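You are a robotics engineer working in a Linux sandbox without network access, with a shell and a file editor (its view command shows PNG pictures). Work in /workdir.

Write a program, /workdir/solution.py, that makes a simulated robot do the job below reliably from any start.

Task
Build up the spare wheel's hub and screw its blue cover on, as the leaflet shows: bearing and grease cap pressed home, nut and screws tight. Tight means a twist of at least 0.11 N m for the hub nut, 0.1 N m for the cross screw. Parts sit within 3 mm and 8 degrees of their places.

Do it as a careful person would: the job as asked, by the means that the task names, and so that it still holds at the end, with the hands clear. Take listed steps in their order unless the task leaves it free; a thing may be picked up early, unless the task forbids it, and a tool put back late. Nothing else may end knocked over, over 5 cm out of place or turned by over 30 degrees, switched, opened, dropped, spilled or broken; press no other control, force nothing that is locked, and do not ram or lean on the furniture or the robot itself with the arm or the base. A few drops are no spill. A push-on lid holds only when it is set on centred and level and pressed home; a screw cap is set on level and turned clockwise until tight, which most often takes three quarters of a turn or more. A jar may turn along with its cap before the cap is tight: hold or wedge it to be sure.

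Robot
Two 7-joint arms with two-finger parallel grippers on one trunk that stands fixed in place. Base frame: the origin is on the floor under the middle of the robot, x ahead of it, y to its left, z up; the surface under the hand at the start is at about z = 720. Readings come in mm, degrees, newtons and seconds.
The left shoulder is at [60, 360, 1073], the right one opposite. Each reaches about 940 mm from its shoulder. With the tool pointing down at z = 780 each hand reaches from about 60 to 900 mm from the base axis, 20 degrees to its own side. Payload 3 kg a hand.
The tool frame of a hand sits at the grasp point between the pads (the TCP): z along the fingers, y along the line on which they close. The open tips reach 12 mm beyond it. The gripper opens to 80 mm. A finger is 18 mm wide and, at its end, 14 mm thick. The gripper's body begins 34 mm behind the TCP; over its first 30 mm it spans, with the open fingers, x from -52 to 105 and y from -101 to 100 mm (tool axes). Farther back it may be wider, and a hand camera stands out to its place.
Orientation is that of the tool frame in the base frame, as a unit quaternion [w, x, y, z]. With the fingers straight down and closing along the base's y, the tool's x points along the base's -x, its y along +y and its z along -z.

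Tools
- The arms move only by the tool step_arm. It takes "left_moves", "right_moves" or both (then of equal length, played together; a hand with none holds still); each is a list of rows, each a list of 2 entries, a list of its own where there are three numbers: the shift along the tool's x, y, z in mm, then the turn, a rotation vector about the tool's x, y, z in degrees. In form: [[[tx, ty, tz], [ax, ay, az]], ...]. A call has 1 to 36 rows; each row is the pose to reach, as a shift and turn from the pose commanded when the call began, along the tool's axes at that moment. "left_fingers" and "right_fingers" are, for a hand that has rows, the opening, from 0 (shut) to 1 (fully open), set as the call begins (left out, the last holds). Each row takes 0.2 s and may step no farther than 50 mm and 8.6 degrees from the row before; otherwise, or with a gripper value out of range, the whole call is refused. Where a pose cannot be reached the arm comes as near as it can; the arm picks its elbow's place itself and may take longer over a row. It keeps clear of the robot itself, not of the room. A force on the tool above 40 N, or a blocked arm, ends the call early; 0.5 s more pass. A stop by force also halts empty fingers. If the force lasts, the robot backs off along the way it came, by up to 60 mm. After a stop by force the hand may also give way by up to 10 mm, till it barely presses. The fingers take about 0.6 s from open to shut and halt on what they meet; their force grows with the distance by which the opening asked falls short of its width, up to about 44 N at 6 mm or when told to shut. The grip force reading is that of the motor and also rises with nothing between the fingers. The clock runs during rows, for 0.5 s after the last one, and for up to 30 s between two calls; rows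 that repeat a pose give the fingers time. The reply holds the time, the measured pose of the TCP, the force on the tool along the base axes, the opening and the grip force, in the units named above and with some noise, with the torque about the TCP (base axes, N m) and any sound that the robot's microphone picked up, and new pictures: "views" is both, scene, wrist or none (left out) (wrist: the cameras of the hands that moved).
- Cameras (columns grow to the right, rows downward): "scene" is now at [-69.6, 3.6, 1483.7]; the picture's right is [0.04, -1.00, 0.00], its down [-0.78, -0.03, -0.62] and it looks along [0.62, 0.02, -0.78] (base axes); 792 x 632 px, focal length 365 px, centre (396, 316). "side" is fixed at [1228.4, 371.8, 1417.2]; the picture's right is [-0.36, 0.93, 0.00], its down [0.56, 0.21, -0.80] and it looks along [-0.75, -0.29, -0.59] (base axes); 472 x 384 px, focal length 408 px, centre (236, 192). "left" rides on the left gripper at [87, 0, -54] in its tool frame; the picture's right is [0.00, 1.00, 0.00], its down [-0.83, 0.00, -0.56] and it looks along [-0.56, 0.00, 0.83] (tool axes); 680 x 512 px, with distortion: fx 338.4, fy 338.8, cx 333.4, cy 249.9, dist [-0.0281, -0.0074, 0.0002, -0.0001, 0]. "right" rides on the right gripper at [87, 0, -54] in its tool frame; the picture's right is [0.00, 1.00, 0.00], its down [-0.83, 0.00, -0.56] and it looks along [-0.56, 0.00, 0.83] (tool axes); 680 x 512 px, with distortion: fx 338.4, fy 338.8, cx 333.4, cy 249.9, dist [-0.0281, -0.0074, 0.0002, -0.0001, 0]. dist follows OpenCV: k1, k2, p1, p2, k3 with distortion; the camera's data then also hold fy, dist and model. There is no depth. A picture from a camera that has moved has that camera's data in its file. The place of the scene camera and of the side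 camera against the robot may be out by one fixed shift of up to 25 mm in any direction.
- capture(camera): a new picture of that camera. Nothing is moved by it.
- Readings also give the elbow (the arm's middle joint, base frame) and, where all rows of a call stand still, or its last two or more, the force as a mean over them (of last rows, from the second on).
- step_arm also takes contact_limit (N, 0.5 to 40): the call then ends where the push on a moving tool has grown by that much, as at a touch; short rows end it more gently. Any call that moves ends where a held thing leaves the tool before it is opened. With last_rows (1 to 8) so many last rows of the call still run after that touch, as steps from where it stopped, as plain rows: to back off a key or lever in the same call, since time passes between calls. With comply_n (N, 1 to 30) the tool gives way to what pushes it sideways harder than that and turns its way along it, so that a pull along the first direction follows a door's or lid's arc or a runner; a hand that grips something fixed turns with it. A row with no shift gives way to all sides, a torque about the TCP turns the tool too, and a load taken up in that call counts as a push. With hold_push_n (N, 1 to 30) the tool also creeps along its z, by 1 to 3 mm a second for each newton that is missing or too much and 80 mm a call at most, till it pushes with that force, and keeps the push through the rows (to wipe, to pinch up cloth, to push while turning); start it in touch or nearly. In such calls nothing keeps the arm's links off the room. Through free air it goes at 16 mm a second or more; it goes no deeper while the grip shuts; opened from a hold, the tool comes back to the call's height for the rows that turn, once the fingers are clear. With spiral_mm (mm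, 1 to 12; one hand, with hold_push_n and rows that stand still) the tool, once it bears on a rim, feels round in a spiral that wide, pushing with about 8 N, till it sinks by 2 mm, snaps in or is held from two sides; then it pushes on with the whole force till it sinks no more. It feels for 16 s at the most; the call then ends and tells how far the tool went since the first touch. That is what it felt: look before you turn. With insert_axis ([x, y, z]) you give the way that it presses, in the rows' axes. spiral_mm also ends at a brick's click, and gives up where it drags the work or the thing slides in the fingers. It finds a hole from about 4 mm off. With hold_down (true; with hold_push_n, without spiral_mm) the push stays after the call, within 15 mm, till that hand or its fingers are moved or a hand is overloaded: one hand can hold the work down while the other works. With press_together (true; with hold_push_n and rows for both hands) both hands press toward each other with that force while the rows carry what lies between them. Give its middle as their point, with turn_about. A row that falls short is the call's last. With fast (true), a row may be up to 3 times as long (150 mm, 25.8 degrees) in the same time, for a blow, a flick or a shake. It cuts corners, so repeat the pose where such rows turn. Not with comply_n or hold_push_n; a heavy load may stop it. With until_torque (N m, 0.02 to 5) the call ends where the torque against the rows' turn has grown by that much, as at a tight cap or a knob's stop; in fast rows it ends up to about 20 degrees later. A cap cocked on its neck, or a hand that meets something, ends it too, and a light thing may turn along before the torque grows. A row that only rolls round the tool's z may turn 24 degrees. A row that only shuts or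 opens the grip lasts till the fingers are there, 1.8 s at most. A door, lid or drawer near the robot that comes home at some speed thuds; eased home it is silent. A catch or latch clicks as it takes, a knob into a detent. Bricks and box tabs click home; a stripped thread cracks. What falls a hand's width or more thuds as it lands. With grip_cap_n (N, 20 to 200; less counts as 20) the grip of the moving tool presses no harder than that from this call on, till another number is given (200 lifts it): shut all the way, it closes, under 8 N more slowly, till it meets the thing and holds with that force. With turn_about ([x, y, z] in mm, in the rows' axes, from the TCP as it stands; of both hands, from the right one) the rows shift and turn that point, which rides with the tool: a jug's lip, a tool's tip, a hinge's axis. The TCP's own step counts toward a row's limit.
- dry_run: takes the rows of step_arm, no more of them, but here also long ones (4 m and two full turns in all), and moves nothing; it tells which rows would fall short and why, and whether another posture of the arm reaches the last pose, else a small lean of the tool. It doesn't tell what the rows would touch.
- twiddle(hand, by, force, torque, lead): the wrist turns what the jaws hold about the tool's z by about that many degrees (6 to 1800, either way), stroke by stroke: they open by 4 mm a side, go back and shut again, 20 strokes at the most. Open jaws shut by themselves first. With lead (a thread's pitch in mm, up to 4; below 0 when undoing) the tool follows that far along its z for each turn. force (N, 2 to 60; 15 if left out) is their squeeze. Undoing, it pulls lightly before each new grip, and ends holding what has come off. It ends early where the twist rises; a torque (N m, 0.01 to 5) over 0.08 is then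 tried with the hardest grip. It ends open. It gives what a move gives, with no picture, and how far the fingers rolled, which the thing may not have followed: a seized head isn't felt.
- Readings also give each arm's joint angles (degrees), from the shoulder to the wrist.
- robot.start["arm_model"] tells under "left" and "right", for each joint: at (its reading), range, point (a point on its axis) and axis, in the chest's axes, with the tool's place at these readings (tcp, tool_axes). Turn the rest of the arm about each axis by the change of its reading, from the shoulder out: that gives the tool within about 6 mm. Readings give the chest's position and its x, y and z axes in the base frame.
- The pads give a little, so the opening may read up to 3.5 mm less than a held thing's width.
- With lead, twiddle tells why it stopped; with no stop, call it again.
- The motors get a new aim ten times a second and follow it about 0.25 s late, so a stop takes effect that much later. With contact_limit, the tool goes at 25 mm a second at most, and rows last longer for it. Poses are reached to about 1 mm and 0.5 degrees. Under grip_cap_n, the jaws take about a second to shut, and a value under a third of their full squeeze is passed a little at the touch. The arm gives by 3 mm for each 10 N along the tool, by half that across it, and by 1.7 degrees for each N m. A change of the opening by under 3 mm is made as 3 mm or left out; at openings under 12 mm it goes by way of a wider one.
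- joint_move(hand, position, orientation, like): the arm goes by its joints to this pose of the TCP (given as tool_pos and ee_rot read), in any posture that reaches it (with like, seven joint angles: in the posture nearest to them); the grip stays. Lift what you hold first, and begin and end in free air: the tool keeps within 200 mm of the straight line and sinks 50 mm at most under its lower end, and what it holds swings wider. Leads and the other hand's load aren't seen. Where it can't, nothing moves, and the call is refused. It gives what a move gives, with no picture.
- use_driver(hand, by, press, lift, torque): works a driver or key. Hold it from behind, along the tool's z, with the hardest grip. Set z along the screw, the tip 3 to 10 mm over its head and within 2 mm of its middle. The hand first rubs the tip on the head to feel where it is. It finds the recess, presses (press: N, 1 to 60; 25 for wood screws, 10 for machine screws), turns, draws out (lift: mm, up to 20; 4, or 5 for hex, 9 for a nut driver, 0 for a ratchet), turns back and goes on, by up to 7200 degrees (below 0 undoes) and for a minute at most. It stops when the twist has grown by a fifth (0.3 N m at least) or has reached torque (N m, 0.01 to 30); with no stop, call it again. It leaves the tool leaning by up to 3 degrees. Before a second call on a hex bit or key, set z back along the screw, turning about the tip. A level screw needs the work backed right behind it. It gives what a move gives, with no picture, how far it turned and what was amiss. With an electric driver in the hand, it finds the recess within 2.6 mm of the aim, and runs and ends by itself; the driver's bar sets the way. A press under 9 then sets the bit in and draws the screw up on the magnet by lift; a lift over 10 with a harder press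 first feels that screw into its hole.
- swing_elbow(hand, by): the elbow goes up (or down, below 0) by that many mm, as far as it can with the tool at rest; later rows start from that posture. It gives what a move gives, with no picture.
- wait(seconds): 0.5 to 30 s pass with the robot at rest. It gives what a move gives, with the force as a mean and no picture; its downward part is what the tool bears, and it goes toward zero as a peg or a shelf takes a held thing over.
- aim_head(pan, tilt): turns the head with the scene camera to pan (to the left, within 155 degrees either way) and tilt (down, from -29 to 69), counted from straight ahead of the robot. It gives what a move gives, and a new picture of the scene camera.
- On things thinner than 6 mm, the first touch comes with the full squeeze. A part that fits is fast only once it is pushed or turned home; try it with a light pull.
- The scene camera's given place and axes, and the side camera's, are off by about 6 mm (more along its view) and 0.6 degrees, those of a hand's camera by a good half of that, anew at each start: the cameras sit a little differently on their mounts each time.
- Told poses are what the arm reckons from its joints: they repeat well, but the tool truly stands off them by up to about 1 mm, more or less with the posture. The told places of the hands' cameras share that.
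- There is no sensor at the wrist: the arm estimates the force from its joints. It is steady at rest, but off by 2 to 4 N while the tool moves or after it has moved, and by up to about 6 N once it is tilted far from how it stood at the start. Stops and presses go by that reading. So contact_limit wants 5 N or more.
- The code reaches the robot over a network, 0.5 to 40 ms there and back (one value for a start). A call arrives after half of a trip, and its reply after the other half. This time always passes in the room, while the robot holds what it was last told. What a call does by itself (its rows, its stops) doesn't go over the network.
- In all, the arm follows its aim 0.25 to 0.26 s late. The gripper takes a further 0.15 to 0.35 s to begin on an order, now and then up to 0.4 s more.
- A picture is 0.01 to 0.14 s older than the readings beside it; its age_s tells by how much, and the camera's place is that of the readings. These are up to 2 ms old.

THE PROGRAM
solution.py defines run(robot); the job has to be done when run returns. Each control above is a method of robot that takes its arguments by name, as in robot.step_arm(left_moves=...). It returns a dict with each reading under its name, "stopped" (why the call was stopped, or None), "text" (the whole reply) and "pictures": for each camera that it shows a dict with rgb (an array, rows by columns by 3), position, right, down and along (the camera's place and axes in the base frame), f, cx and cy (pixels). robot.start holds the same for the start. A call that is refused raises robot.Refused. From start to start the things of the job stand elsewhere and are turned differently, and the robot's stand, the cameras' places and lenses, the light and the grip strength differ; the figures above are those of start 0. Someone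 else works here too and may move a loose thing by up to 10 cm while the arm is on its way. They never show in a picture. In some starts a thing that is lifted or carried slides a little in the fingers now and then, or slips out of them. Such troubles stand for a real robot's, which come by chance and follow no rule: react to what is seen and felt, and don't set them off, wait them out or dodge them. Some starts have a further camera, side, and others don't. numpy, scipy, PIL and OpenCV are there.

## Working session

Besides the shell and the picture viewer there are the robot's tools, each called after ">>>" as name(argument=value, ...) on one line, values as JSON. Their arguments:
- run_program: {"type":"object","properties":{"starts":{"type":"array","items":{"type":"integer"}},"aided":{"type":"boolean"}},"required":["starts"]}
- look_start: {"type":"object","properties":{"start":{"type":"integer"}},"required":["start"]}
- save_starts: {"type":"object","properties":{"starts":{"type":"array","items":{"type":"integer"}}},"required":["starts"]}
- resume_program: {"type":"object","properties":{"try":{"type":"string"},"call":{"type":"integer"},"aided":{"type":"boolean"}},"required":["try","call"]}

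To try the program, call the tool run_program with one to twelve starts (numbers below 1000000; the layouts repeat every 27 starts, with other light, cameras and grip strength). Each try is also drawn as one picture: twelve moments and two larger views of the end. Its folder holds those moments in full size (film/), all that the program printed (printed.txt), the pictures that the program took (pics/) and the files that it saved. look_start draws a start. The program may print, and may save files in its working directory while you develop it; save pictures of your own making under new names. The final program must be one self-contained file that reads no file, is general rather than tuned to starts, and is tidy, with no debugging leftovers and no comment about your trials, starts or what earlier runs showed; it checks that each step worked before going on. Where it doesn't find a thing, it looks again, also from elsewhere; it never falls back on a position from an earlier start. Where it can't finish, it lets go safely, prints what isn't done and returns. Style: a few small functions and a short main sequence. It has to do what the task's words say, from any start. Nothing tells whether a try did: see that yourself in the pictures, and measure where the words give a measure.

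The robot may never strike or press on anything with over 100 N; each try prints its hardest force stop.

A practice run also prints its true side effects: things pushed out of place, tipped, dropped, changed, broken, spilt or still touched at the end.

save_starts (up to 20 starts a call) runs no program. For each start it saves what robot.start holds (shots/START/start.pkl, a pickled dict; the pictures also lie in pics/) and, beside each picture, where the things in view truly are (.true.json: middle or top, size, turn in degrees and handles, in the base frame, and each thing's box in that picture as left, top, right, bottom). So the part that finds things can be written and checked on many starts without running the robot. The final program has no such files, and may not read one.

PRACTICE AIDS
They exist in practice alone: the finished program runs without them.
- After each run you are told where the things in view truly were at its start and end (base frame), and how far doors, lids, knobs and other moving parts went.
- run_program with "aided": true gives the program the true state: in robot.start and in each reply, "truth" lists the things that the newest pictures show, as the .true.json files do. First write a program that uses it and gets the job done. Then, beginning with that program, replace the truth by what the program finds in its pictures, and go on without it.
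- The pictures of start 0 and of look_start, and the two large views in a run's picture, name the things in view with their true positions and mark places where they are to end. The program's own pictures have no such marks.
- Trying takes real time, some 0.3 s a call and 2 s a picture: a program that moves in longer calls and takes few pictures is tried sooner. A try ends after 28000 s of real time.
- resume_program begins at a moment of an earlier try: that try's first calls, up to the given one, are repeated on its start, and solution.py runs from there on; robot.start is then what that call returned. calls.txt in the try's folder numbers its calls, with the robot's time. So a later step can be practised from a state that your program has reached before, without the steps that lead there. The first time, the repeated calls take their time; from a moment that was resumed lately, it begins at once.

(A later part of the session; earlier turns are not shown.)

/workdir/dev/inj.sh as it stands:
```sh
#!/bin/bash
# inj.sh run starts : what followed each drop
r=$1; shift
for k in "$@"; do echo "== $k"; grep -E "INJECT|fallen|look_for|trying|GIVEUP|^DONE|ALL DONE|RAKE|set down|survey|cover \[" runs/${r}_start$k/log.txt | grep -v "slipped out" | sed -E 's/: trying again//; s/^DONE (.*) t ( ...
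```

```bash
cd /workdir; ls; wc -l src/*.py; W=400 dev/inj.sh 066 39 40 43 46 52 53 | cut -c1-420 | head -150
```

```text
__pycache__
dev
pics
runs
shots
solution.py
src
src_049
src_053
src_054
src_059
src_062
src_063
start0
tbl.py
v
   140 src/a_geometry.py
   112 src/b_site.py
   229 src/c_arm.py
   111 src/d_parts.py
   168 src/e_view.py
    66 src/f_wheel.py
   242 src/g_find.py
   133 src/h_grasp.py
   138 src/i_stock.py
   175 src/j_fetch.py
    86 src/k_hub.py
   117 src/l_cover.py
    55 src/m_screws.py
   250 src/n_driver.py
   160 src/o_rake.py
    63 src/y_main.py
    23 src/z_run.py
  2268 total
== 39
[measure the wheel 23];
survey;[press the bearing in 111];
[put the spacer on 146];
 put-True; L [seal(188,360|0|1.67)/0];[put the dust seal on 232];
[put the washer on 265];
 L [nut(92,282|0|1.23)/0];the hub nut lies elsewhere;INJECT hub nut [ 71. 109. 888.]; fallen ([84, 125, 826], 9, np.float64(0.8)) truth [(84, 125, 827, 12)]; put-False; L [nut(160,341|0|1.58)/0];[tighten the hub nut 478];
INJECT grease cap [-12. 9. 876.]; fallen ([-64, 33, 799], 8, np.float64(0.86)) truth [(-64, 32, 802, 8)]; put-True; L [cap(161,340|0|12)/0];[press the grease cap on 586];
INJECT rubber bush [ 64. 73. 881.]; fallen ([38, 93, 784], 0, np.float64(0.78)) truth [(38, 93, 784, 180)];INJECT rubber bush [-19. 34. 875.]; fallen ([38, 93, 784], 0, np.float64(0.77)) truth [(-32, 77, 787, 90), (38, 93, 784, 180)];INJECT screwdriver [-104. 333. 819.]; L [screwdriver(-67,363|86|1.41)/172];RAKE [(rubber bush, ([239., 462., 725.]), 0), (rubber bush, ([238., 413., 725.]), 0), (rubb
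 put-True; L [bush(60,300|0|1.83)/0];[seat bush 2 965];
RAKE [(rubber bush, ([ 38., 93., 784.]), 0), (rubber bush, ([ 38., 93., 784.]), 0)]; L [screwdriver(-97,304|86|1.33)/157];RAKE [(rubber bush, ([ 38., 93., 784.]), 0), (rubber bush, ([ 38., 93., 784.]), 0)]; L [screwdriver(-97,306|86|1.33)/157];RAKE [(rubber bush, ([ 38., 93., 784.]), 0), (rubber bush, ([ 38., 93., 784.]), 0)]; L [screwdriver(-97,307|86|1.32)/157];RAKE [(rubber bush, ([ 38., 93., 7
== 40
[measure the wheel 21];
survey;[press the bearing in 129];
[put the spacer on 160];
 put-True; L [seal(59,349|0|1.70)/0];[put the dust seal on 230];
[put the washer on 259];
INJECT hub nut [ 10. 16. 887.]; fallen ([47, 72, 789], 90, np.float64(0.62)) truth [(46, 71, 789, 90)]; put-False; L [nut(59,351|90|1.41)/90]; put-True; L [nut(61,350|0|1.59)/180];[tighten the hub nut 498];
INJECT grease cap [-61. 121. 869.]; fallen ([-81, 139, 845], 14, np.float64(1.24)) truth [(-82, 139, 845, 11)]; put-True; L [cap(58,349|0|14)/0];[press the grease cap on 605];
INJECT rubber bush [ 93. 70. 885.]; fallen ([110, 83, 829], 0, np.float64(0.63)) truth [(110, 81, 829, 0)];INJECT rubber bush [ 16. 41. 871.]; fallen ([23, 58, 788], 0, np.float64(0.8)) truth [(22, 57, 788, 0), (110, 81, 829, 0)];[seat bush 1 716];
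[seat bush 2 747];
 put-True; L [bush(79,329|0|1.78)/0];[seat bush 3 810];
 put-True; L [bush(79,329|0|1.77)/0];[seat bush 4 868];
 cover [ 551.2 -300.11 756.65 0. 0. -0.12] 0.65527950310559;INJECT cover [ 12. -307. 848.]; cover [ 549.4 -266.68 771.57 16.86 0.4 -1.49] 0.5527950310559007; cover [536.58 65.14 823.31 -0. 0. 0.96] 0.6582278481012658; cover [536.45 65.1 822.85 0. 0. -09] 0.5714285714285714;[fit the cover 898];
INJECT screw [-28. 113. 870.]; fallen ([-35, 138, 826], 84, np.float64(0.41)) truth [(-35, 137, 827, 78)]; put-False; L [screw(79,330|80|1.43)/80]; put-True;the left arm was stopped on its way; put-True;INJECT screw [-32. 23. 881.]; fallen ([-75, 48, 830], 87, np.float64(0.59)) truth [(-75, 47, 832, 107), (-35, 137, 827, 78)]; put-True; L [screw(3,284|48|0.94)/46];the screw lies elsewhere; put-Fal
 L [screw(22,474|80|1.35)/81];the screw lies elsewhere; L [screw(15,288|80|1.31)/80];the screw lies elsewhere; put-False; L [screw(80,329|80|1.50)/80]; put-True;[put screw 2 in 1396];
INJECT screwdriver [-103. 324. 839.]; L [screwdriver(-101,324|86|1.38)/0];RAKE [(screw, ([ 22., 474., 724.]), 80), (screw, ([-35., 138., 826.]), 84)]; L [screw(266,451|80|1.28)/80];RAKE [(screw, ([-35., 138., 826.]), 84)]; L [screwdriver(-93,309|86|1.24)/0]; put-False; L [screw(79,330|80|1.46)/80]; put-True;[put screw 3 in 1640];
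RAKE [(screw, ([-35., 138., 826.]), 84)]; L [screwdriver(-95,309|86|1.25)/0];RAKE [(screw, ([-35., 138., 826.]), 84)]; L [screwdriver(-97,310|86|1.25)/22];RAKE [(screw, ([-35., 138., 826.]), 84)]; L [screwdriver(-97,311|86|1.28)/22];RAKE [(screw, ([-35., 138., 826.]), 84)]; L [screwdriver(-98,310|86|1.25)/22];RAKE [(screw, ([-35., 138., 826.]), 84)]; L [screwdriver(-97,310|86|1.27)/22];RAKE [(scre
== 43
[measure the wheel 23];
survey;[press the bearing in 111];
[put the spacer on 159];
 put-True; L [seal(81,330|0|1.74)/0]; L [seal(68,399|0|1.66)/0];the dust seal lies elsewhere;[put the dust seal on 245];
[put the washer on 275];
INJECT hub nut [-44. 51. 887.]; fallen ([-6, 51, 793], 90, np.float64(0.67)) truth [(-5, 50, 793, 90)]; put-False; L [nut(80,330|90|1.56)/90]; put-True; L [nut(80,330|0|1.63)/180];[tighten the hub nut 491];
 put-True; L [cap(81,329|0|1.19)/0];INJECT grease cap [ -9. 21. 872.]; fallen ([-21, 47, 803], 0, np.float64(0.83)) truth [(-20, 46, 803, 0)]; put-True; L [cap(80,330|0|1.18)/0];[press the grease cap on 648];
INJECT rubber bush [-13. 81. 881.]; fallen ([-2, 38, 788], 0, np.float64(0.69)) truth [(-1, 37, 788, 180)]; L [bush(296,316|90|0.94)/90];INJECT rubber bush [-14. 37. 879.]; fallen ([-18, 46, 788], 0, np.float64(0.73)) truth [(-16, 45, 788, 0), (-1, 37, 788, 180)];[seat bush 1 774];
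 put-True; L [bush(81,330|0|1.74)/0];[seat bush 2 839];
 put-True; L [bush(80,329|0|1.72)/180];[seat bush 3 906];
the left arm found no way; put-False; L [bush(118,346|90|1.15)/90]; put-True; L [bush(83,329|0|1.67)/180];[seat bush 4 1049];
 cover [ 551.34 -249.54 756.92 0. 0. 0.11] 0.6335403726708074;INJECT cover [ 7. -180. 849.]; cover [542.31 -94.81 802.67 32.47 0.89 -0.55] 0.5993788819875776; cover [536.17 116.63 823.21 0. 0. -0.35] 0.5527950310559007; cover [536.33 115.24 822.54 -0. 0. 07] 0.5869565217391305;[fit the cover 1081];
INJECT screw [ 10. 70. 871.]; fallen ([14, 94, 829], 80, np.float64(0.6)) truth [(15, 94, 828, 81)]; L [screw(135,408|80|1.40)/80]; put-True;INJECT screw [-64. 115. 863.]; fallen ([14, 94, 829], 80, np.float64(0.59)) truth [(-74, 131, 826, 94), (15, 94, 828, 81)]; put-False; L [screw(80,330|80|1.52)/80]; put-True; L [screw(61,205|26|0.59)/81]; put-False; L [screw(80,330|80|1.49)/81]; put-True;[put
the fingers missed the screw; fallen ([-75, 132, 827], 99, np.float64(0.65)) truth [(-74, 131, 826, 94), (75, -74, 822, 0)];INJECT screwdriver [-37. 327. 817.]; L [screwdriver(-29,332|86|1.18)/65];RAKE [(screw, ([ 62., 205., 743.]), 26), (screw, ([ 0., 242., 737.]), 80), (screw, ([-75., 132., 827.]), 99)]; L [screw(59,207|179|0.72)/81];RAKE [(screw, ([ 59., 207., 743.]), 180), (screw, ([ 0., 242.,
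 put-True;[put screw 3 in 2051];
RAKE [(screw, ([-75., 132., 827.]), 99)]; L [screwdriver(-97,307|86|1.17)/101];GIVEUP put screw 4 in too many calls;
== 46
[measure the wheel 22];
survey;[press the bearing in 110];
[put the spacer on 143];
 put-True; L [seal(59,309|0|1.60)/0];[put the dust seal on 215];
[put the washer on 244];
 put-True; L [nut(71,310|0|1.63)/0];INJECT hub nut [-77. 45. 881.]; fallen ([-84, 55, 784], 0, np.float64(0.62)) truth [(-84, 53, 784, 180)];INJECT screwdriver [-63. 337. 820.]; L [screwdriver(-54,338|86|1.37)/0];RAKE [(hub nut, ([-84., 55., 784.]), 0)]; L [];RAKE []; L [screwdriver(-96,309|86|1.36)/0];survey; fallen ([-76, 45, 784], 0, np.float64(0.74)) truth [(-76, 44, 784, 180)]; put-True; L [n
INJECT grease cap [ 21. 13. 889.]; fallen ([47, 30, 802], 0, np.float64(0.76)) truth [(48, 29, 803, 0)]; put-True; L [cap(79,330|0|1.26)/0];[press the grease cap on 808];
INJECT rubber bush [-38. 53. 887.]; fallen ([-27, 105, 787], 90, np.float64(0.79)) truth [(-26, 103, 787, 92)];INJECT rubber bush [-64. 38. 892.]; fallen ([-70, 43, 783], 10, np.float64(0.82)) truth [(-71, 41, 785, 3), (-26, 103, 787, 92)];[seat bush 1 921];
 put-False; L [bush(81,330|0|1.55)/0];[seat bush 2 986];
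 L [bush(-74,457|0|0.72)/0];the rubber bush lies elsewhere; put-True; L [bush(80,330|0|1.48)/0];[seat bush 3 1066];
a finger met something beside the rubber bush; fallen ([-32, 106, 787], 90, np.float64(0.76)) truth [(-73, 72, 816, 0), (-32, 105, 787, 90), (73, -74, 816, 0), (73, 73, 816, 0);RAKE [(rubber bush, ([-32., 106., 787.]), 90)]; L [bush(-95,288|60|0.66)/90];RAKE []; L [screwdriver(-98,308|87|1.32)/22];RAKE []; L [screwdriver(-98,309|87|1.33)/22];RAKE []; L [screwdriver(-99,310|87|1.34)/22];RAKE []; L 
 cover [ 450.43 -250.39 758.22 -0. 0. 04] 0.5341614906832298;INJECT cover [ 12. -311. 847.]; cover [ 448.37 -194.27 782.14 19.95 0.24 0.62] 0.5284810126582279; cover [436.12 115.38 822.32 -0. -0. 0.95] 0.4813664596273292; cover [437.48 1153 8239 0. 0. 0.27] 0.5124223602484472;[fit the cover 2155];
INJECT screw [-21. 71. 869.]; fallen ([-25, 78, 833], 51, np.float64(0.54)) truth [(-24, 78, 833, 45)];INJECT screw [-44. 79. 869.]; fallen ([-42, 85, 829], 80, np.float64(0.64)) truth [(-41, 85, 828, 81), (-24, 78, 833, 45)]; put-True;[put screw 1 in 2372];
GIVEUP put screw 2 in too many calls;
== 52
[measure the wheel 22];
survey;[press the bearing in 115];
[put the spacer on 148];
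[put the dust seal on 188];
[put the washer on 216];
 L [nut(339,327|0|1.56)/0];the hub nut lies elsewhere;INJECT hub nut [ 1. 14. 890.]; fallen ([-13, 94, 784], 0, np.float64(0.66)) truth [(-13, 94, 784, 0)]; put-True; L [nut(189,290|0|1.58)/0];[tighten the hub nut 412];
INJECT grease cap [ -1. 20. 873.]; fallen ([-5, 81, 800], 9, np.float64(0.46)) truth [(-6, 81, 801, 6)]; put-True; L [cap(187,289|0|0.94)/0];[press the grease cap on 522];
INJECT rubber bush [-71. 49. 881.]; fallen ([27, 26, 791], 90, np.float64(0.19)) truth [(-90, 63, 784, 0)];INJECT rubber bush [-28. 39. 872.]; fallen ([27, 25, 791], 90, np.float64(0.19)) truth [(-90, 63, 784, 0), (-48, 69, 784, 0)];[seat bush 1 630];
[seat bush 2 660];
the fingers missed the rubber bush; fallen ([30, 26, 791], 90, np.float64(0.17)) truth [(-90, 63, 784, 0), (-73, 73, 817, 4), (-48, 69, 784, 0), (74, -73, 816, 0)];survey;the fingers missed the rubber bush; fallen ([30, 26, 791], 90, np.float64(0.17)) truth [(-90, 63, 784, 0), (-73, 73, 817, 4), (-48, 69, 784, 0), (74, -73, 816, 0)];INJECT screwdriver [-93. 305. 840.]; L [screwdriver(-83,306|86|1.
== 53
[measure the wheel 21];
survey;[press the bearing in 111];
[put the spacer on 145];
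 put-True; L [seal(69,331|0|1.67)/0];[put the dust seal on 219];
[put the washer on 248];
INJECT hub nut [ 36. 108. 882.]; fallen ([17, 31, 788], 0, np.float64(0.74)) truth [(17, 30, 788, 0)]; put-True; L [nut(69,330|0|1.62)/0];[tighten the hub nut 456];
INJECT grease cap [ 50. 57. 877.]; fallen ([70, 70, 800], 10, np.float64(0.79)) truth [(69, 72, 799, 1)]; put-True; L [cap(80,343|0|1.12)/0];[press the grease cap on 561];
INJECT rubber bush [ -4. 93. 867.]; fallen ([-58, 63, 784], 0, np.float64(0.65)) truth [(-58, 62, 784, 180)];INJECT rubber bush [-27. 73. 883.]; fallen ([-57, 63, 784], 0, np.float64(0.66)) truth [(-58, 62, 784, 180), (-36, 100, 784, 0)];[seat bush 1 674];
[seat bush 2 711];
 put-True; L [bush(80,331|0|1.64)/180];[seat bush 3 780];
the fingers missed the rubber bush; fallen ([28, 23, 793], 58, np.float64(0.13)) truth [(-74, 73, 816, 0), (-36, 100, 784, 0), (73, 73, 816, 180), (74, -75, 816, 0)];the fingers missed the rubber bush; fallen ([27, 22, 790], 46, np.float64(0.14)) truth [(-74, 73, 816, 0), (-36, 100, 784, 0), (73, 73, 816, 180), (74, -75, 816, 0)];survey; fallen ([28, 22, 791], 56, np.float64(0.13)) truth [(-74, 73
```

```bash
cd /workdir; cat src/a_geometry.py src/b_site.py src/c_arm.py
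```

```text
"""Builds up the spare wheel's hub and screws its blue cover on. Units: mm, degrees, N, N m."""
import copy
from contextlib import suppress
from heapq import heappop, heappush
from itertools import chain, islice, product

import cv2
import numpy as np
from scipy.spatial.transform import Rotation as Rot

X, Y, Z = np.eye(3)
RANDOM = np.random.default_rng(0)


class GiveUp(Exception):
    """A step cannot be finished."""


class Retry(Exception):
    """A step went wrong in a way that a fresh look and another go may mend."""


# ---------------------------------------------------------------- geometry

def dot(u, v):
    return np.einsum('...i,...i->...', u, v)


def norm(v):
    return np.sqrt(dot(v, v))


def unit(v):
    return v / (norm(v)[..., None] + 1e-12)


def apply(R, v):
    return np.einsum('...ij,...j->...i', R, v)


def turn(axis, degrees):
    """Rotation matrices about a unit axis."""
    a = np.radians(degrees)[..., None, None]
    K = np.cross(np.eye(3), axis)
    return np.eye(3) + np.sin(a) * K + (1 - np.cos(a)) * (K @ K)


def angle(u, v):
    return np.degrees(np.arccos(np.clip(dot(unit(u), unit(v)), -1, 1)))


def angle_about(axis, u, v):
    """The turn about axis that takes u toward v."""
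    return np.degrees(np.arctan2(dot(axis, np.cross(u, v)), dot(u, v) - dot(u, axis) * dot(v, axis)))


def angle_for(axis, u, v, wanted, branch):
    """The turn of u about axis that gives it this dot product with v (nan if there is none)."""
    reach = norm(np.cross(axis, u)) * norm(np.cross(axis, v))
    cosine = (wanted - dot(u, axis) * dot(v, axis)) / (reach + 1e-12)
    return angle_about(axis, u, v) + branch * np.degrees(np.arccos(np.where(np.abs(cosine) <= 1, cosine, np.nan)))


def facing(yaw=0., pitch=0., roll=0.):
    """Tool axes. At zero the fingers point down with the camera behind them; pitch lowers the camera."""
    return turn(Z, yaw) @ np.diag([-1., 1., -1.]) @ turn(Y, -pitch) @ turn(X, roll)


def frame(x, z):
    """Tool axes with this z, and with x as near to the given one as can be."""
    y = unit(np.cross(z, x))
    return np.c_[np.cross(y, z), y, z]


def across(axis):
    """Two unit vectors square to an axis and to each other."""
    u = unit(np.cross(Y if abs(axis[1]) < .9 else X, axis))
    return u, np.cross(axis, u)


def grid(*ranges):
    """Rows of all combinations of values."""
    return np.stack(np.meshgrid(*ranges, indexing='ij'), -1).reshape(-1, len(ranges)).astype(float)


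def cylinder_distance(points, centre, axis, radius, half):
    along = (points - centre) @ axis
    side = np.sqrt(np.maximum(dot(points - centre, points - centre) - along ** 2, 0)) - radius
    end = np.abs(along) - half
    return np.hypot(np.maximum(side, 0), np.maximum(end, 0)) + np.minimum(np.maximum(side, end), 0)


def box_distance(points, low, high):
    out = np.maximum(np.asarray(low) - points, points - high)
    return norm(np.maximum(out, 0)) + np.minimum(np.maximum.reduce(list(np.moveaxis(out, -1, 0))), 0)


class Chain:
    """Kinematics of one arm."""

    def __init__(self, model, chest, chest_axes):
        self.at = np.array(model['at'])
        self.low, self.high = np.array(model['range']).T
        self.points = chest + np.array(model['point']) @ chest_axes
        self.axes = unit(np.array(model['axis']) @ chest_axes)
        self.tcp = chest + np.array(model['tcp']) @ chest_axes
        self.tool = Rot.from_matrix((np.array(model['tool_axes']) @ chest_axes).T).as_matrix()

    def forward(self, q):
        """For rows of joint angles: the TCP, the tool's axes, and each joint's point and axis."""
        R, shift, points, axes = np.tile(np.eye(3), (len(q), 1, 1)), np.zeros(3), [], []
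        for point, axis, change in zip(self.points, self.axes, (q - self.at).T):
            points.append(R @ point + shift)
            axes.append(R @ axis)
            R = R @ turn(axis, change)
            shift = points[-1] - R @ point
        return R @ self.tcp + shift, R @ self.tool, points, axes

    def inverse(self, p, R):
        """Rows of joint angles that reach a pose, one for each sampled angle of the last joint and each branch."""
        a, (shoulder, elbow, wrist, flange) = self.axes, self.points[[0, 3, 5, 6]]
        last, wrist_branch, shoulder_branch = grid(np.arange(self.low[6], self.high[6], 1.5), (1, -1), (1, -1)).T
        d = np.zeros((7, len(last)))
        d[6] = last - self.at[6]
        hand = R @ self.tool.T
        link = hand @ turn(a[6], -d[6])
        back = shoulder - (p + hand @ (flange - self.tcp) + link @ (wrist - flange))
        upper, lower = shoulder - elbow, wrist - elbow
        span = (upper @ upper + lower @ lower - dot(back, back)) / 2
        d[3] = angle_for(a[3], lower, upper, span, -np.sign(angle_about(a[3], lower, upper)))
        seen, wanted = apply(link.swapaxes(1, 2), back), turn(a[3], -d[3]) @ upper - lower
        d[5] = angle_for(a[5], seen, a[4], wanted @ a[4], wrist_branch)
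        d[4] = angle_about(a[4], apply(turn(a[5], d[5]), seen), wanted)
        arm = link @ turn(a[5], -d[5]) @ turn(a[4], -d[4]) @ turn(a[3], -d[3])
        d[1] = angle_for(a[1], a[2], a[0], arm @ a[2] @ a[0], shoulder_branch)
        d[0] = angle_about(a[0], turn(a[1], d[1]) @ a[2], arm @ a[2])
        d[2] = angle_about(a[2], a[1], turn(a[1], -d[1]) @ turn(a[0], -d[0]) @ arm @ a[1])
        middle = (self.low + self.high) / 2
        q = (self.at + d.T - middle + 180) % 360 - 180 + middle
        return q[((q > self.low) & (q < self.high)).all(1)]


# ---------------------------------------------------------------- the fixture and the hand

TABLE = 720.
BOARD = TABLE + 12
DISC = BOARD + 46                     # the wheel's floor, round the hub
FLANGE = DISC + 45                    # the top of the cover's flange, once it is on
COVER_REST = BOARD + 25.3             # the same, as it lies beside the wheel
# the height of the wheel's top within each radius, bare and with the cover on
TERRACES = ((205., DISC + 47.5), (152., DISC + 46), (133., DISC + 31), (124., DISC + .8), (76., DISC + 5))
DOME = ((152., FLANGE + 1), (80., FLANGE + 8), (65., FLANGE + 13), (45., FLANGE + 15), (23., FLANGE + 30))
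TYRE = 217.
BOARD_END, BOARD_SIDE, WALL = 230., 460., 485.
STANDS = [(-5., 274. + 47 * i) for i in range(4)]
POSTS = [(73.5 * sx, 73.5 * sy) for sx, sy in ((1, -1), (-1, 1), (1, 1), (-1, -1))]
PEG = (125., 280.)
CAMERA, SIGHT = np.array([87., 0, -54]), np.array([-.5627, 0, .8266])
TIP = 12.
LEAFLET_LEAN = 31.


def leaflet_foot(y, yaw):
    """The middle of the leaflet's lower edge, if it stands as near to the board as it can."""
    return np.stack([BOARD_END + 10 + 215 * np.abs(np.sin(np.radians(yaw))), y, TABLE + 0 * y], -1)


class Site:
    """The wheel on its board and what stands round it. Its axes: x away from the robot, y toward the wall."""

    def __init__(self, centre, yaw=0.):
        self.origin, self.yaw, self.axes = centre - DISC * Z, yaw, turn(Z, yaw)
        self.leaflet = (0., 0., 330.)                 # its middle's y, its yaw and its half width
        self.parts, self.fitted, self.wood, self.wheel_before = [], [], None, None
        self.failures, self.raked, self.searches, self.surveys, self.dropped = [], [], {}, 0, False
        self.fittings = [Part(kind, self.at(*place, DISC)) for kind, place in
                         [(HUB, (0, 0)), (VALVE, (0, -105.5)), *((POST, post) for post in POSTS)]]
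        self.unfitted = {kind: kind.count for kind in (BEARING, SPACER, SEAL, WASHER, NUT, CAP, BUSH, SCREW, DRIVER)}
        self.cover, self.turned = self.at(15, -365, COVER_REST), {}
        self.driver_home, self.driver_out = None, False

    def missing(self):
        """How many loose parts of each kind are not in the list."""
        return {kind: max(count - sum(part.kind is kind for part in self.parts), 0)
                for kind, count in self.unfitted.items()}

    def in_vain(self, part):
        """How many grasps, and pairs of strokes, have failed where a part is."""
        reach = 15 if self.ground(part.centre) > BOARD else 5
        return (sum(norm(grasp.part.centre - part.centre) < reach for grasp in self.failures)
                + sum(norm(place - part.centre) < reach for place in self.raked) // 2)

    def at(self, x, y, z):
        return self.origin + self.axes @ [x, y, z]

    def local(self, p):
        return (p - self.origin) @ self.axes

    def ground(self, p):
        """The height of what lies under points. Low ones may be under the tyre's bulge."""
        p = self.local(p)
        level, r = np.where((p[..., 0] < BOARD_END) & (p[..., 1] < BOARD_SIDE), BOARD, TABLE), norm(p[..., :2])
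        r = np.where((r > 180) & (p[..., 2] < DISC - 8), TYRE, r)
        for radius, height in TERRACES[:1] + DOME if self.fitted else TERRACES:
            level = np.where(r < radius, height, level)
        return level

    def screens(self):
        """Points all over the wheel, and all over the leaflet: what hides the board and the table from view."""
        sections = [(r, DISC + z) for r, z in ((192, -42), (207, -27), (215, -10), (216, 10), (208, 30), (195, 44))]
        rings = [circle(self.at(0, 0, z), r, 120)[0] for r, z in sections + [(r, FLANGE) for r in range(10, 190, 30)]]
        y, yaw, half = self.leaflet
        sheet = grid((0, 30), np.linspace(-half, half, 24), np.linspace(0, 320, 16))
        sheet = self.origin + (leaflet_foot(y, yaw) + sheet @ (turn(Z, yaw) @ turn(Y, LEAFLET_LEAN)).T) @ self.axes.T
        return [np.concatenate(rings)] + [sheet] * int(half < 300)

    def floor_distance(self, points):
        p = self.local(points)
        r, z = norm(p[..., :2]), p[..., 2]
        near = [z - TABLE, box_distance(p, (-300, -500, 0), (BOARD_END, BOARD_SIDE, BOARD))]
        near += [np.maximum(r - radius, z - height) for radius, height in TERRACES[-2:]]
        return np.minimum.reduce(near)

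    def distance(self, points):
        """How far points are from everything upright that stays where it is."""
        p = self.local(points)
        r, z = norm(p[..., :2]), p[..., 2]
        tyre = np.maximum(box_distance(np.stack([r, z], -1), (143, 0), (197, DISC + 28)) - 20,
                          box_distance(np.stack([r, z], -1), (0, DISC - 9), (179, 2000)) - 38)
        rim = np.minimum(*(box_distance(np.stack([r, z], -1), (inner, 0), (150, DISC + top))
                           for inner, top in ((124, 38), (133, 46))))
        y, yaw, half = self.leaflet
        sheet = (p - leaflet_foot(y, yaw)) @ turn(Z, yaw) @ turn(Y, LEAFLET_LEAN)
        near = [WALL - p[..., 1], tyre, rim, box_distance(sheet, (-5, -half, 0), (150, half, 320))]
        near += [cylinder_distance(p, np.array([x, y, BOARD]), Z, 9, 8) for x, y in STANDS]
        near += [part.distance(points) for part in self.fitted]
        near.append(cylinder_distance(p, np.array([*PEG, BOARD]), Z, 8, 10))
        return np.min(near, axis=0)


FINGER = np.r_[grid(np.linspace(-9, 9, 5), np.linspace(0, 14, 4), (TIP, 6, -1, -9)),
               grid((-10.5, 0, 10.5), (3, 24), (-20, -30))]
BODY = np.r_[grid((-22, 22), np.linspace(-101, 101, 15), (-34,)), grid((0,), np.linspace(-101, 101, 15), (-34,)),
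             grid((-32, 32), (-101, -50, 50, 101), (-70, -100)), grid((0,), (-112, 112), (-105,)),
             grid((-52, -38), (-12, 0, 12), (-45, -75)), grid((-66,), (-66, 66), (-115, -150)),
             grid((45, 62, 80, 96), (-15, 0, 15), (-49,)), grid((109,), (-15, 0, 15), (-69,))]


def hand_points(p, R, opening):
    """For tool poses and openings, single or in rows: points on the fingers and on the hand's body."""
    spread = np.r_[0 * FINGER + Y, 0 * FINGER - Y, 0 * BODY] * np.asarray(opening)[..., None, None] / 2
    return p[..., None, :] + (np.r_[FINGER, FINGER * [1, -1, 1], BODY] + spread) @ R.swapaxes(-1, -2)


# ---------------------------------------------------------------- moving an arm

EASY = 6.                             # a posture that costs less is far from the joints' ends and easy to leave


class Arm:
    """One arm. Every move is reckoned from the pose that was last measured."""

    def __init__(self, robot, side):
        self.robot, self.side, self.site, self.mount = robot, side, None, np.zeros(6)
        start = robot.start
        self.chain = Chain(start['arm_model'][side], np.array(start['chest position']), np.array(start['chest axes']))
        self.other, self.held, self.lost, self.snapped = None, None, None, False
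        self.trail = []
        self.read(start)

    def read(self, reply):
        def value(name):
            return np.array(reply[f'{self.side}_{name}'], float)
        self.reply, self.stopped = reply, reply.get('stopped')
        self.p, self.R = value('tool_pos'), Rot.from_quat(np.roll(value('ee_rot'), -1)).as_matrix()
        self.q, self.force, self.moment = value('joint angles'), value('force'), value('moment')
        self.opening = float(value('opening'))
        self.snapped |= 'snap' in reply.get('text', '')
        if self.held and (self.opening < self.held.least or 'left the tool' in str(self.stopped)):
            self.held, self.lost = None, self.held.carried(self.p, self.R)
            raise Retry('a part slipped out')

    def rows(self, rows, opening=None, **options):
        if opening is not None:
            options[self.side + '_fingers'] = float(np.clip(opening / 80, 0, 1))
        self.read(self.robot.step_arm(**{self.side + '_moves': np.array(rows, float).tolist()}, **options))

    def hold(self, rows=1, **options):
        self.rows(np.zeros((rows, 2, 3)), **options)

    def move(self, p, R=None, step=45., **options):
        """A straight move. Tells whether it ran to its end."""
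        R = self.R if R is None else R
        change = np.array([(p - self.p) @ self.R, Rot.from_matrix(self.R.T @ R).as_rotvec(degrees=True)])
        count = int(np.ceil(max(norm(change[0]) / step, norm(change[1]) / 8.4, 1)))
        self.rows([change * (i + 1) / count for i in range(min(count, 36))], **options)
        if count > 36 and not self.stopped:
            return self.move(p, R, step, **options)
        return not self.stopped

    def follow(self, poses, **options):
        """Goes through poses that lie close together. Tells whether it got to the last."""
        self.rows([[(p - self.p) @ self.R, Rot.from_matrix(self.R.T @ R).as_rotvec(degrees=True)] for p, R in poses],
                  **options)
        return not self.stopped

    def miss(self, p, R, lever):
        """How far the tool is from a pose, with a wrong turn counted at this distance."""
        return norm(p - self.p) + lever * Rot.from_matrix(self.R.T @ R).magnitude()

    def settle(self, p, R, within=.45, lever=0.):
        """Creeps to a pose: the joints stick, so a move may end up to a millimetre off."""
        for _ in range(4):
            if self.miss(p, R, lever) > within and not self.move(self.p + .8 * (p - self.p), R):
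                raise Retry(f'the {self.side} hand met something')

    def spin(self, degrees, **options):
        """Rolls the tool about its z as far as the wrist allows. Returns how far it went."""
        wrist = self.q[6]
        degrees = np.clip(degrees, wrist - self.chain.high[6] + 8, wrist - self.chain.low[6] - 8)
        count = int(abs(degrees) / 23.9) + 1
        self.rows([[np.zeros(3), Z * degrees * min(row / count, 1)] for row in range(1, count + 2)], **options)
        return wrist - self.q[6]

    def link_clearance(self, q):
        p, R, points, axes = self.chain.forward(q)
        outward = axes[5] * (1 if self.side == 'left' else -1)
        balls = [points[3] + 60 * axes[3], points[3] - 60 * axes[3], points[5] + 30 * outward,
                 points[5] - 88 * outward, (points[3] + points[5]) / 2, *(p - back * R[:, :, 2] for back in (150, 225))]
        balls = np.array(balls)
        return np.minimum(self.site.distance(balls), self.site.floor_distance(balls)).min(0) - 57

    def postures(self, p, R):
        """Joint angles that reach a pose clear of the room, the best first, and what they cost."""
        q = self.chain.inverse(p, R)
        margin = np.minimum(q - self.chain.low, self.chain.high - q)
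        q, margin = q[margin.min(1) > 4], margin[margin.min(1) > 4]
        if not len(q):
            return q, np.zeros(0)
        clear = self.link_clearance(q)
        shoulder, _, _, elbow, _, wrist, _ = self.chain.forward(q)[2]
        swing = angle_about(unit(wrist - shoulder), Z, elbow - shoulder)
        cost = ((np.maximum(25 - margin, 0) / 15) ** 2).sum(1) + (np.maximum(50 - clear, 0) / 25) ** 2
        cost += (swing / 30) ** 2 + (q[:, 2] / 45) ** 2 + (q[:, 4] / 80) ** 2 + (q[:, 4] / 100) ** 4
        cost += 3 * np.clip(1 - q[:, 5] / 10, 0, 1)
        order = [i for i in np.argsort(cost) if clear[i] > 12 and abs(swing[i]) < 60 and abs(q[i, 2]) < 75]
        return q[order], cost[order]

    def effort(self, p, R):
        costs = self.postures(p, R)[1]
        return costs[0] if len(costs) else np.inf

    def clearance(self, q):
        """For rows of joint angles: how much room the arm, the hand and its load have."""
        p, R, _, _ = self.chain.forward(q)
        hand = hand_points(p, R, self.opening)
        if self.held:
            hand = np.concatenate([hand, p[:, None] + self.held.load() @ R.swapaxes(1, 2)], 1)
        near = [self.site.distance(hand), self.site.floor_distance(hand) - 25]
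        near += [part.distance(hand) for part in self.site.parts + self.site.fittings]
        return np.minimum(np.min(near, axis=(0, 2)), self.link_clearance(q))

    def way_is_free(self, first, last):
        """Whether the joints can go straight from one posture to another."""
        q = np.linspace(first, last, 24)
        p, near, rise = self.chain.forward(q)[0], self.clearance(q), 2.5 * np.arange(24) - 2
        needed = np.minimum(25, np.minimum(near[0] + rise, near[-1] + rise[::-1]))
        stray = norm(np.cross(p - p[0], unit(p[-1] - p[0]))).max()
        return (near >= needed).all() and stray < 160 and p[:, 2].min() > min(p[0, 2], p[-1, 2]) - 35

    def pose_at(self, q):
        return tuple(value[0] for value in self.chain.forward(q[None])[:2])

    def by_joints(self, q):
        """Tells whether the arm took up the posture."""
        (p, R), last = self.pose_at(q), self.q
        orientation = np.roll(Rot.from_matrix(R).as_quat(), 1).tolist()
        try:
            self.read(self.robot.joint_move(hand=self.side, position=p.tolist(), orientation=orientation,
                                            like=q.tolist()))
        except self.robot.Refused:
            return False
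        if self.stopped:
            raise Retry(f'the {self.side} arm was stopped on its way')
        self.trail = self.trail[-2:] + [last]
        return True

    def detours(self, goal, count):
        """Postures to pass through: recent ones, some high over the work, and some near both ends of the way."""
        yield from self.trail
        for y in (60, 260) if self.side == 'left' else (-260, -60):
            for yaw, z in grid((-140, -70, 0, 70, 140), (900, 1010, 1100)):
                yield from self.postures(self.site.at(40, y, z), facing(yaw))[0][:1]
        for q, other in ((self.q, goal), (goal, self.q)):
            p, R = self.pose_at(q)
            near = [(p + rise * Z - back * Y, R, q) for rise, back in ((40, 0), (90, 40), (170, 130))]
            for share in RANDOM.uniform(0, 1, count):
                lean = Rot.from_rotvec(RANDOM.normal(0, (15, 15, 40)) * share, degrees=True).as_matrix()
                shift = RANDOM.uniform((-80, -200, 0), (200, 40, 160)) * share + 15 * Z
                near.append((p + shift, lean @ R, q + share * RANDOM.uniform() * (other - q)))
            for p, R, like in near:
                yield from sorted(self.postures(p, R)[0], key=lambda option: norm(option - like))[:1]

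    def route(self, goals, barred, count):
        """The shortest free chain of postures to one of the goals, without the barred moves; None if there is none."""
        def free(first, last):
            return not any(norm(first - a) + norm(last - b) < 8 for a, b in barred) and self.way_is_free(first, last)
        if free(self.q, goals[0]):
            return goals[:1]
        stops = np.array([*self.detours(goals[0], count)])
        nodes, heap, reached = [*goals, self.q, *stops[self.clearance(stops) > 12]], [(0, [len(goals)])], set()
        heights = np.maximum(self.chain.forward(np.array(nodes))[0][:, 2] - 880, 0) * (self.held is not None)
        while heap:
            cost, path = heappop(heap)
            last = path[-1]
            if last in reached or len(path) > 1 and not free(nodes[path[-2]], nodes[last]):
                continue
            if last < len(goals):
                return [nodes[i] for i in path[1:]]
            reached.add(last)
            for i in set(range(len(nodes))) - reached:
                length = np.abs(nodes[i] - nodes[last]).max()
                length += length ** 2 * len(barred) / 200 + (40 * i if i < len(goals) else 0)
                heappush(heap, (cost + 40 + length + heights[i] / 3, path + [i]))

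    def travel(self, p, R, tries=3):
        """Goes through free air to a pose, in a good posture. Tells whether it got there."""
        if self.site.distance(hand_points(p, R, self.opening)).min() < 1:
            return False
        goals, barred, count = self.postures(p, R)[0][:31:6], [], 0
        while len(goals) and len(barred) < 10 * tries and count < 15 * tries:
            route = self.route(goals, barred, count)
            if route is None:
                count += 15
                continue
            refused = next((q for q in route if not self.by_joints(q)), None)
            if refused is None:
                return True
            barred.append((self.q, refused))
            count = max(count, 15 * (len(barred) > 2))
        return False

    def look(self):
        return View(self.robot.capture(camera=self.side)['pictures'][self.side], self.mount, self.opening)

    def look_at(self, target, distance, choices):
        """A picture of a point, with the first of these tool orientations that is easy or in reach; else None."""
        load = self.held.load() if self.held else np.zeros((1, 3))
        aim = np.array([25, 0, load[:, 2].max() + 45]) if self.held else CAMERA + SIGHT * distance
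        for R in sorted(choices, key=lambda R: self.effort(target - R @ aim, R) > EASY):
            p = target - R @ aim
            clear = [*room(self.site, p, R, self.opening, self.site.parts), self.site.distance(p + load @ R.T).min()]
            if min(clear) > 12 and self.travel(p, R, tries=2):
                view = self.look()
                view.target = target
                return view.without([self.held.carried(self.p, self.R)] if self.held else [])

    def go(self, p, R):
        if not (self.travel(p, R) or self.travel(p + 20 * Z, R) and self.move(p, R, step=10, contact_limit=10)):
            raise Retry(f'the {self.side} arm found no way')

    def tuck_elbow(self):
        """Swings the left elbow back from the wall, where it may drift in a long straight move. The tool stays."""
        for _ in range(3):
            options = self.postures(self.p, self.R)[0]
            options = options[norm(self.chain.forward((options + self.q) / 2)[0] - self.p) < 4]
            q=self.q
            if not (len(options) and self.q[2] > max(options[0, 2] + 10, 15) and self.by_joints(options[0])):
                return
            st(self,'  tuck %s %s'%(q.round(),self.q.round()))

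    def feel(self, p, step=2., force=6.):
        """A slow move that ends at a touch. Tells whether there was one."""
        return not self.move(p, step=step, contact_limit=force)

    def grip(self, force=200):
        self.hold(3, opening=0, grip_cap_n=force)

    def release(self, opening):
        self.held = None
        self.hold(3, opening=opening)
```

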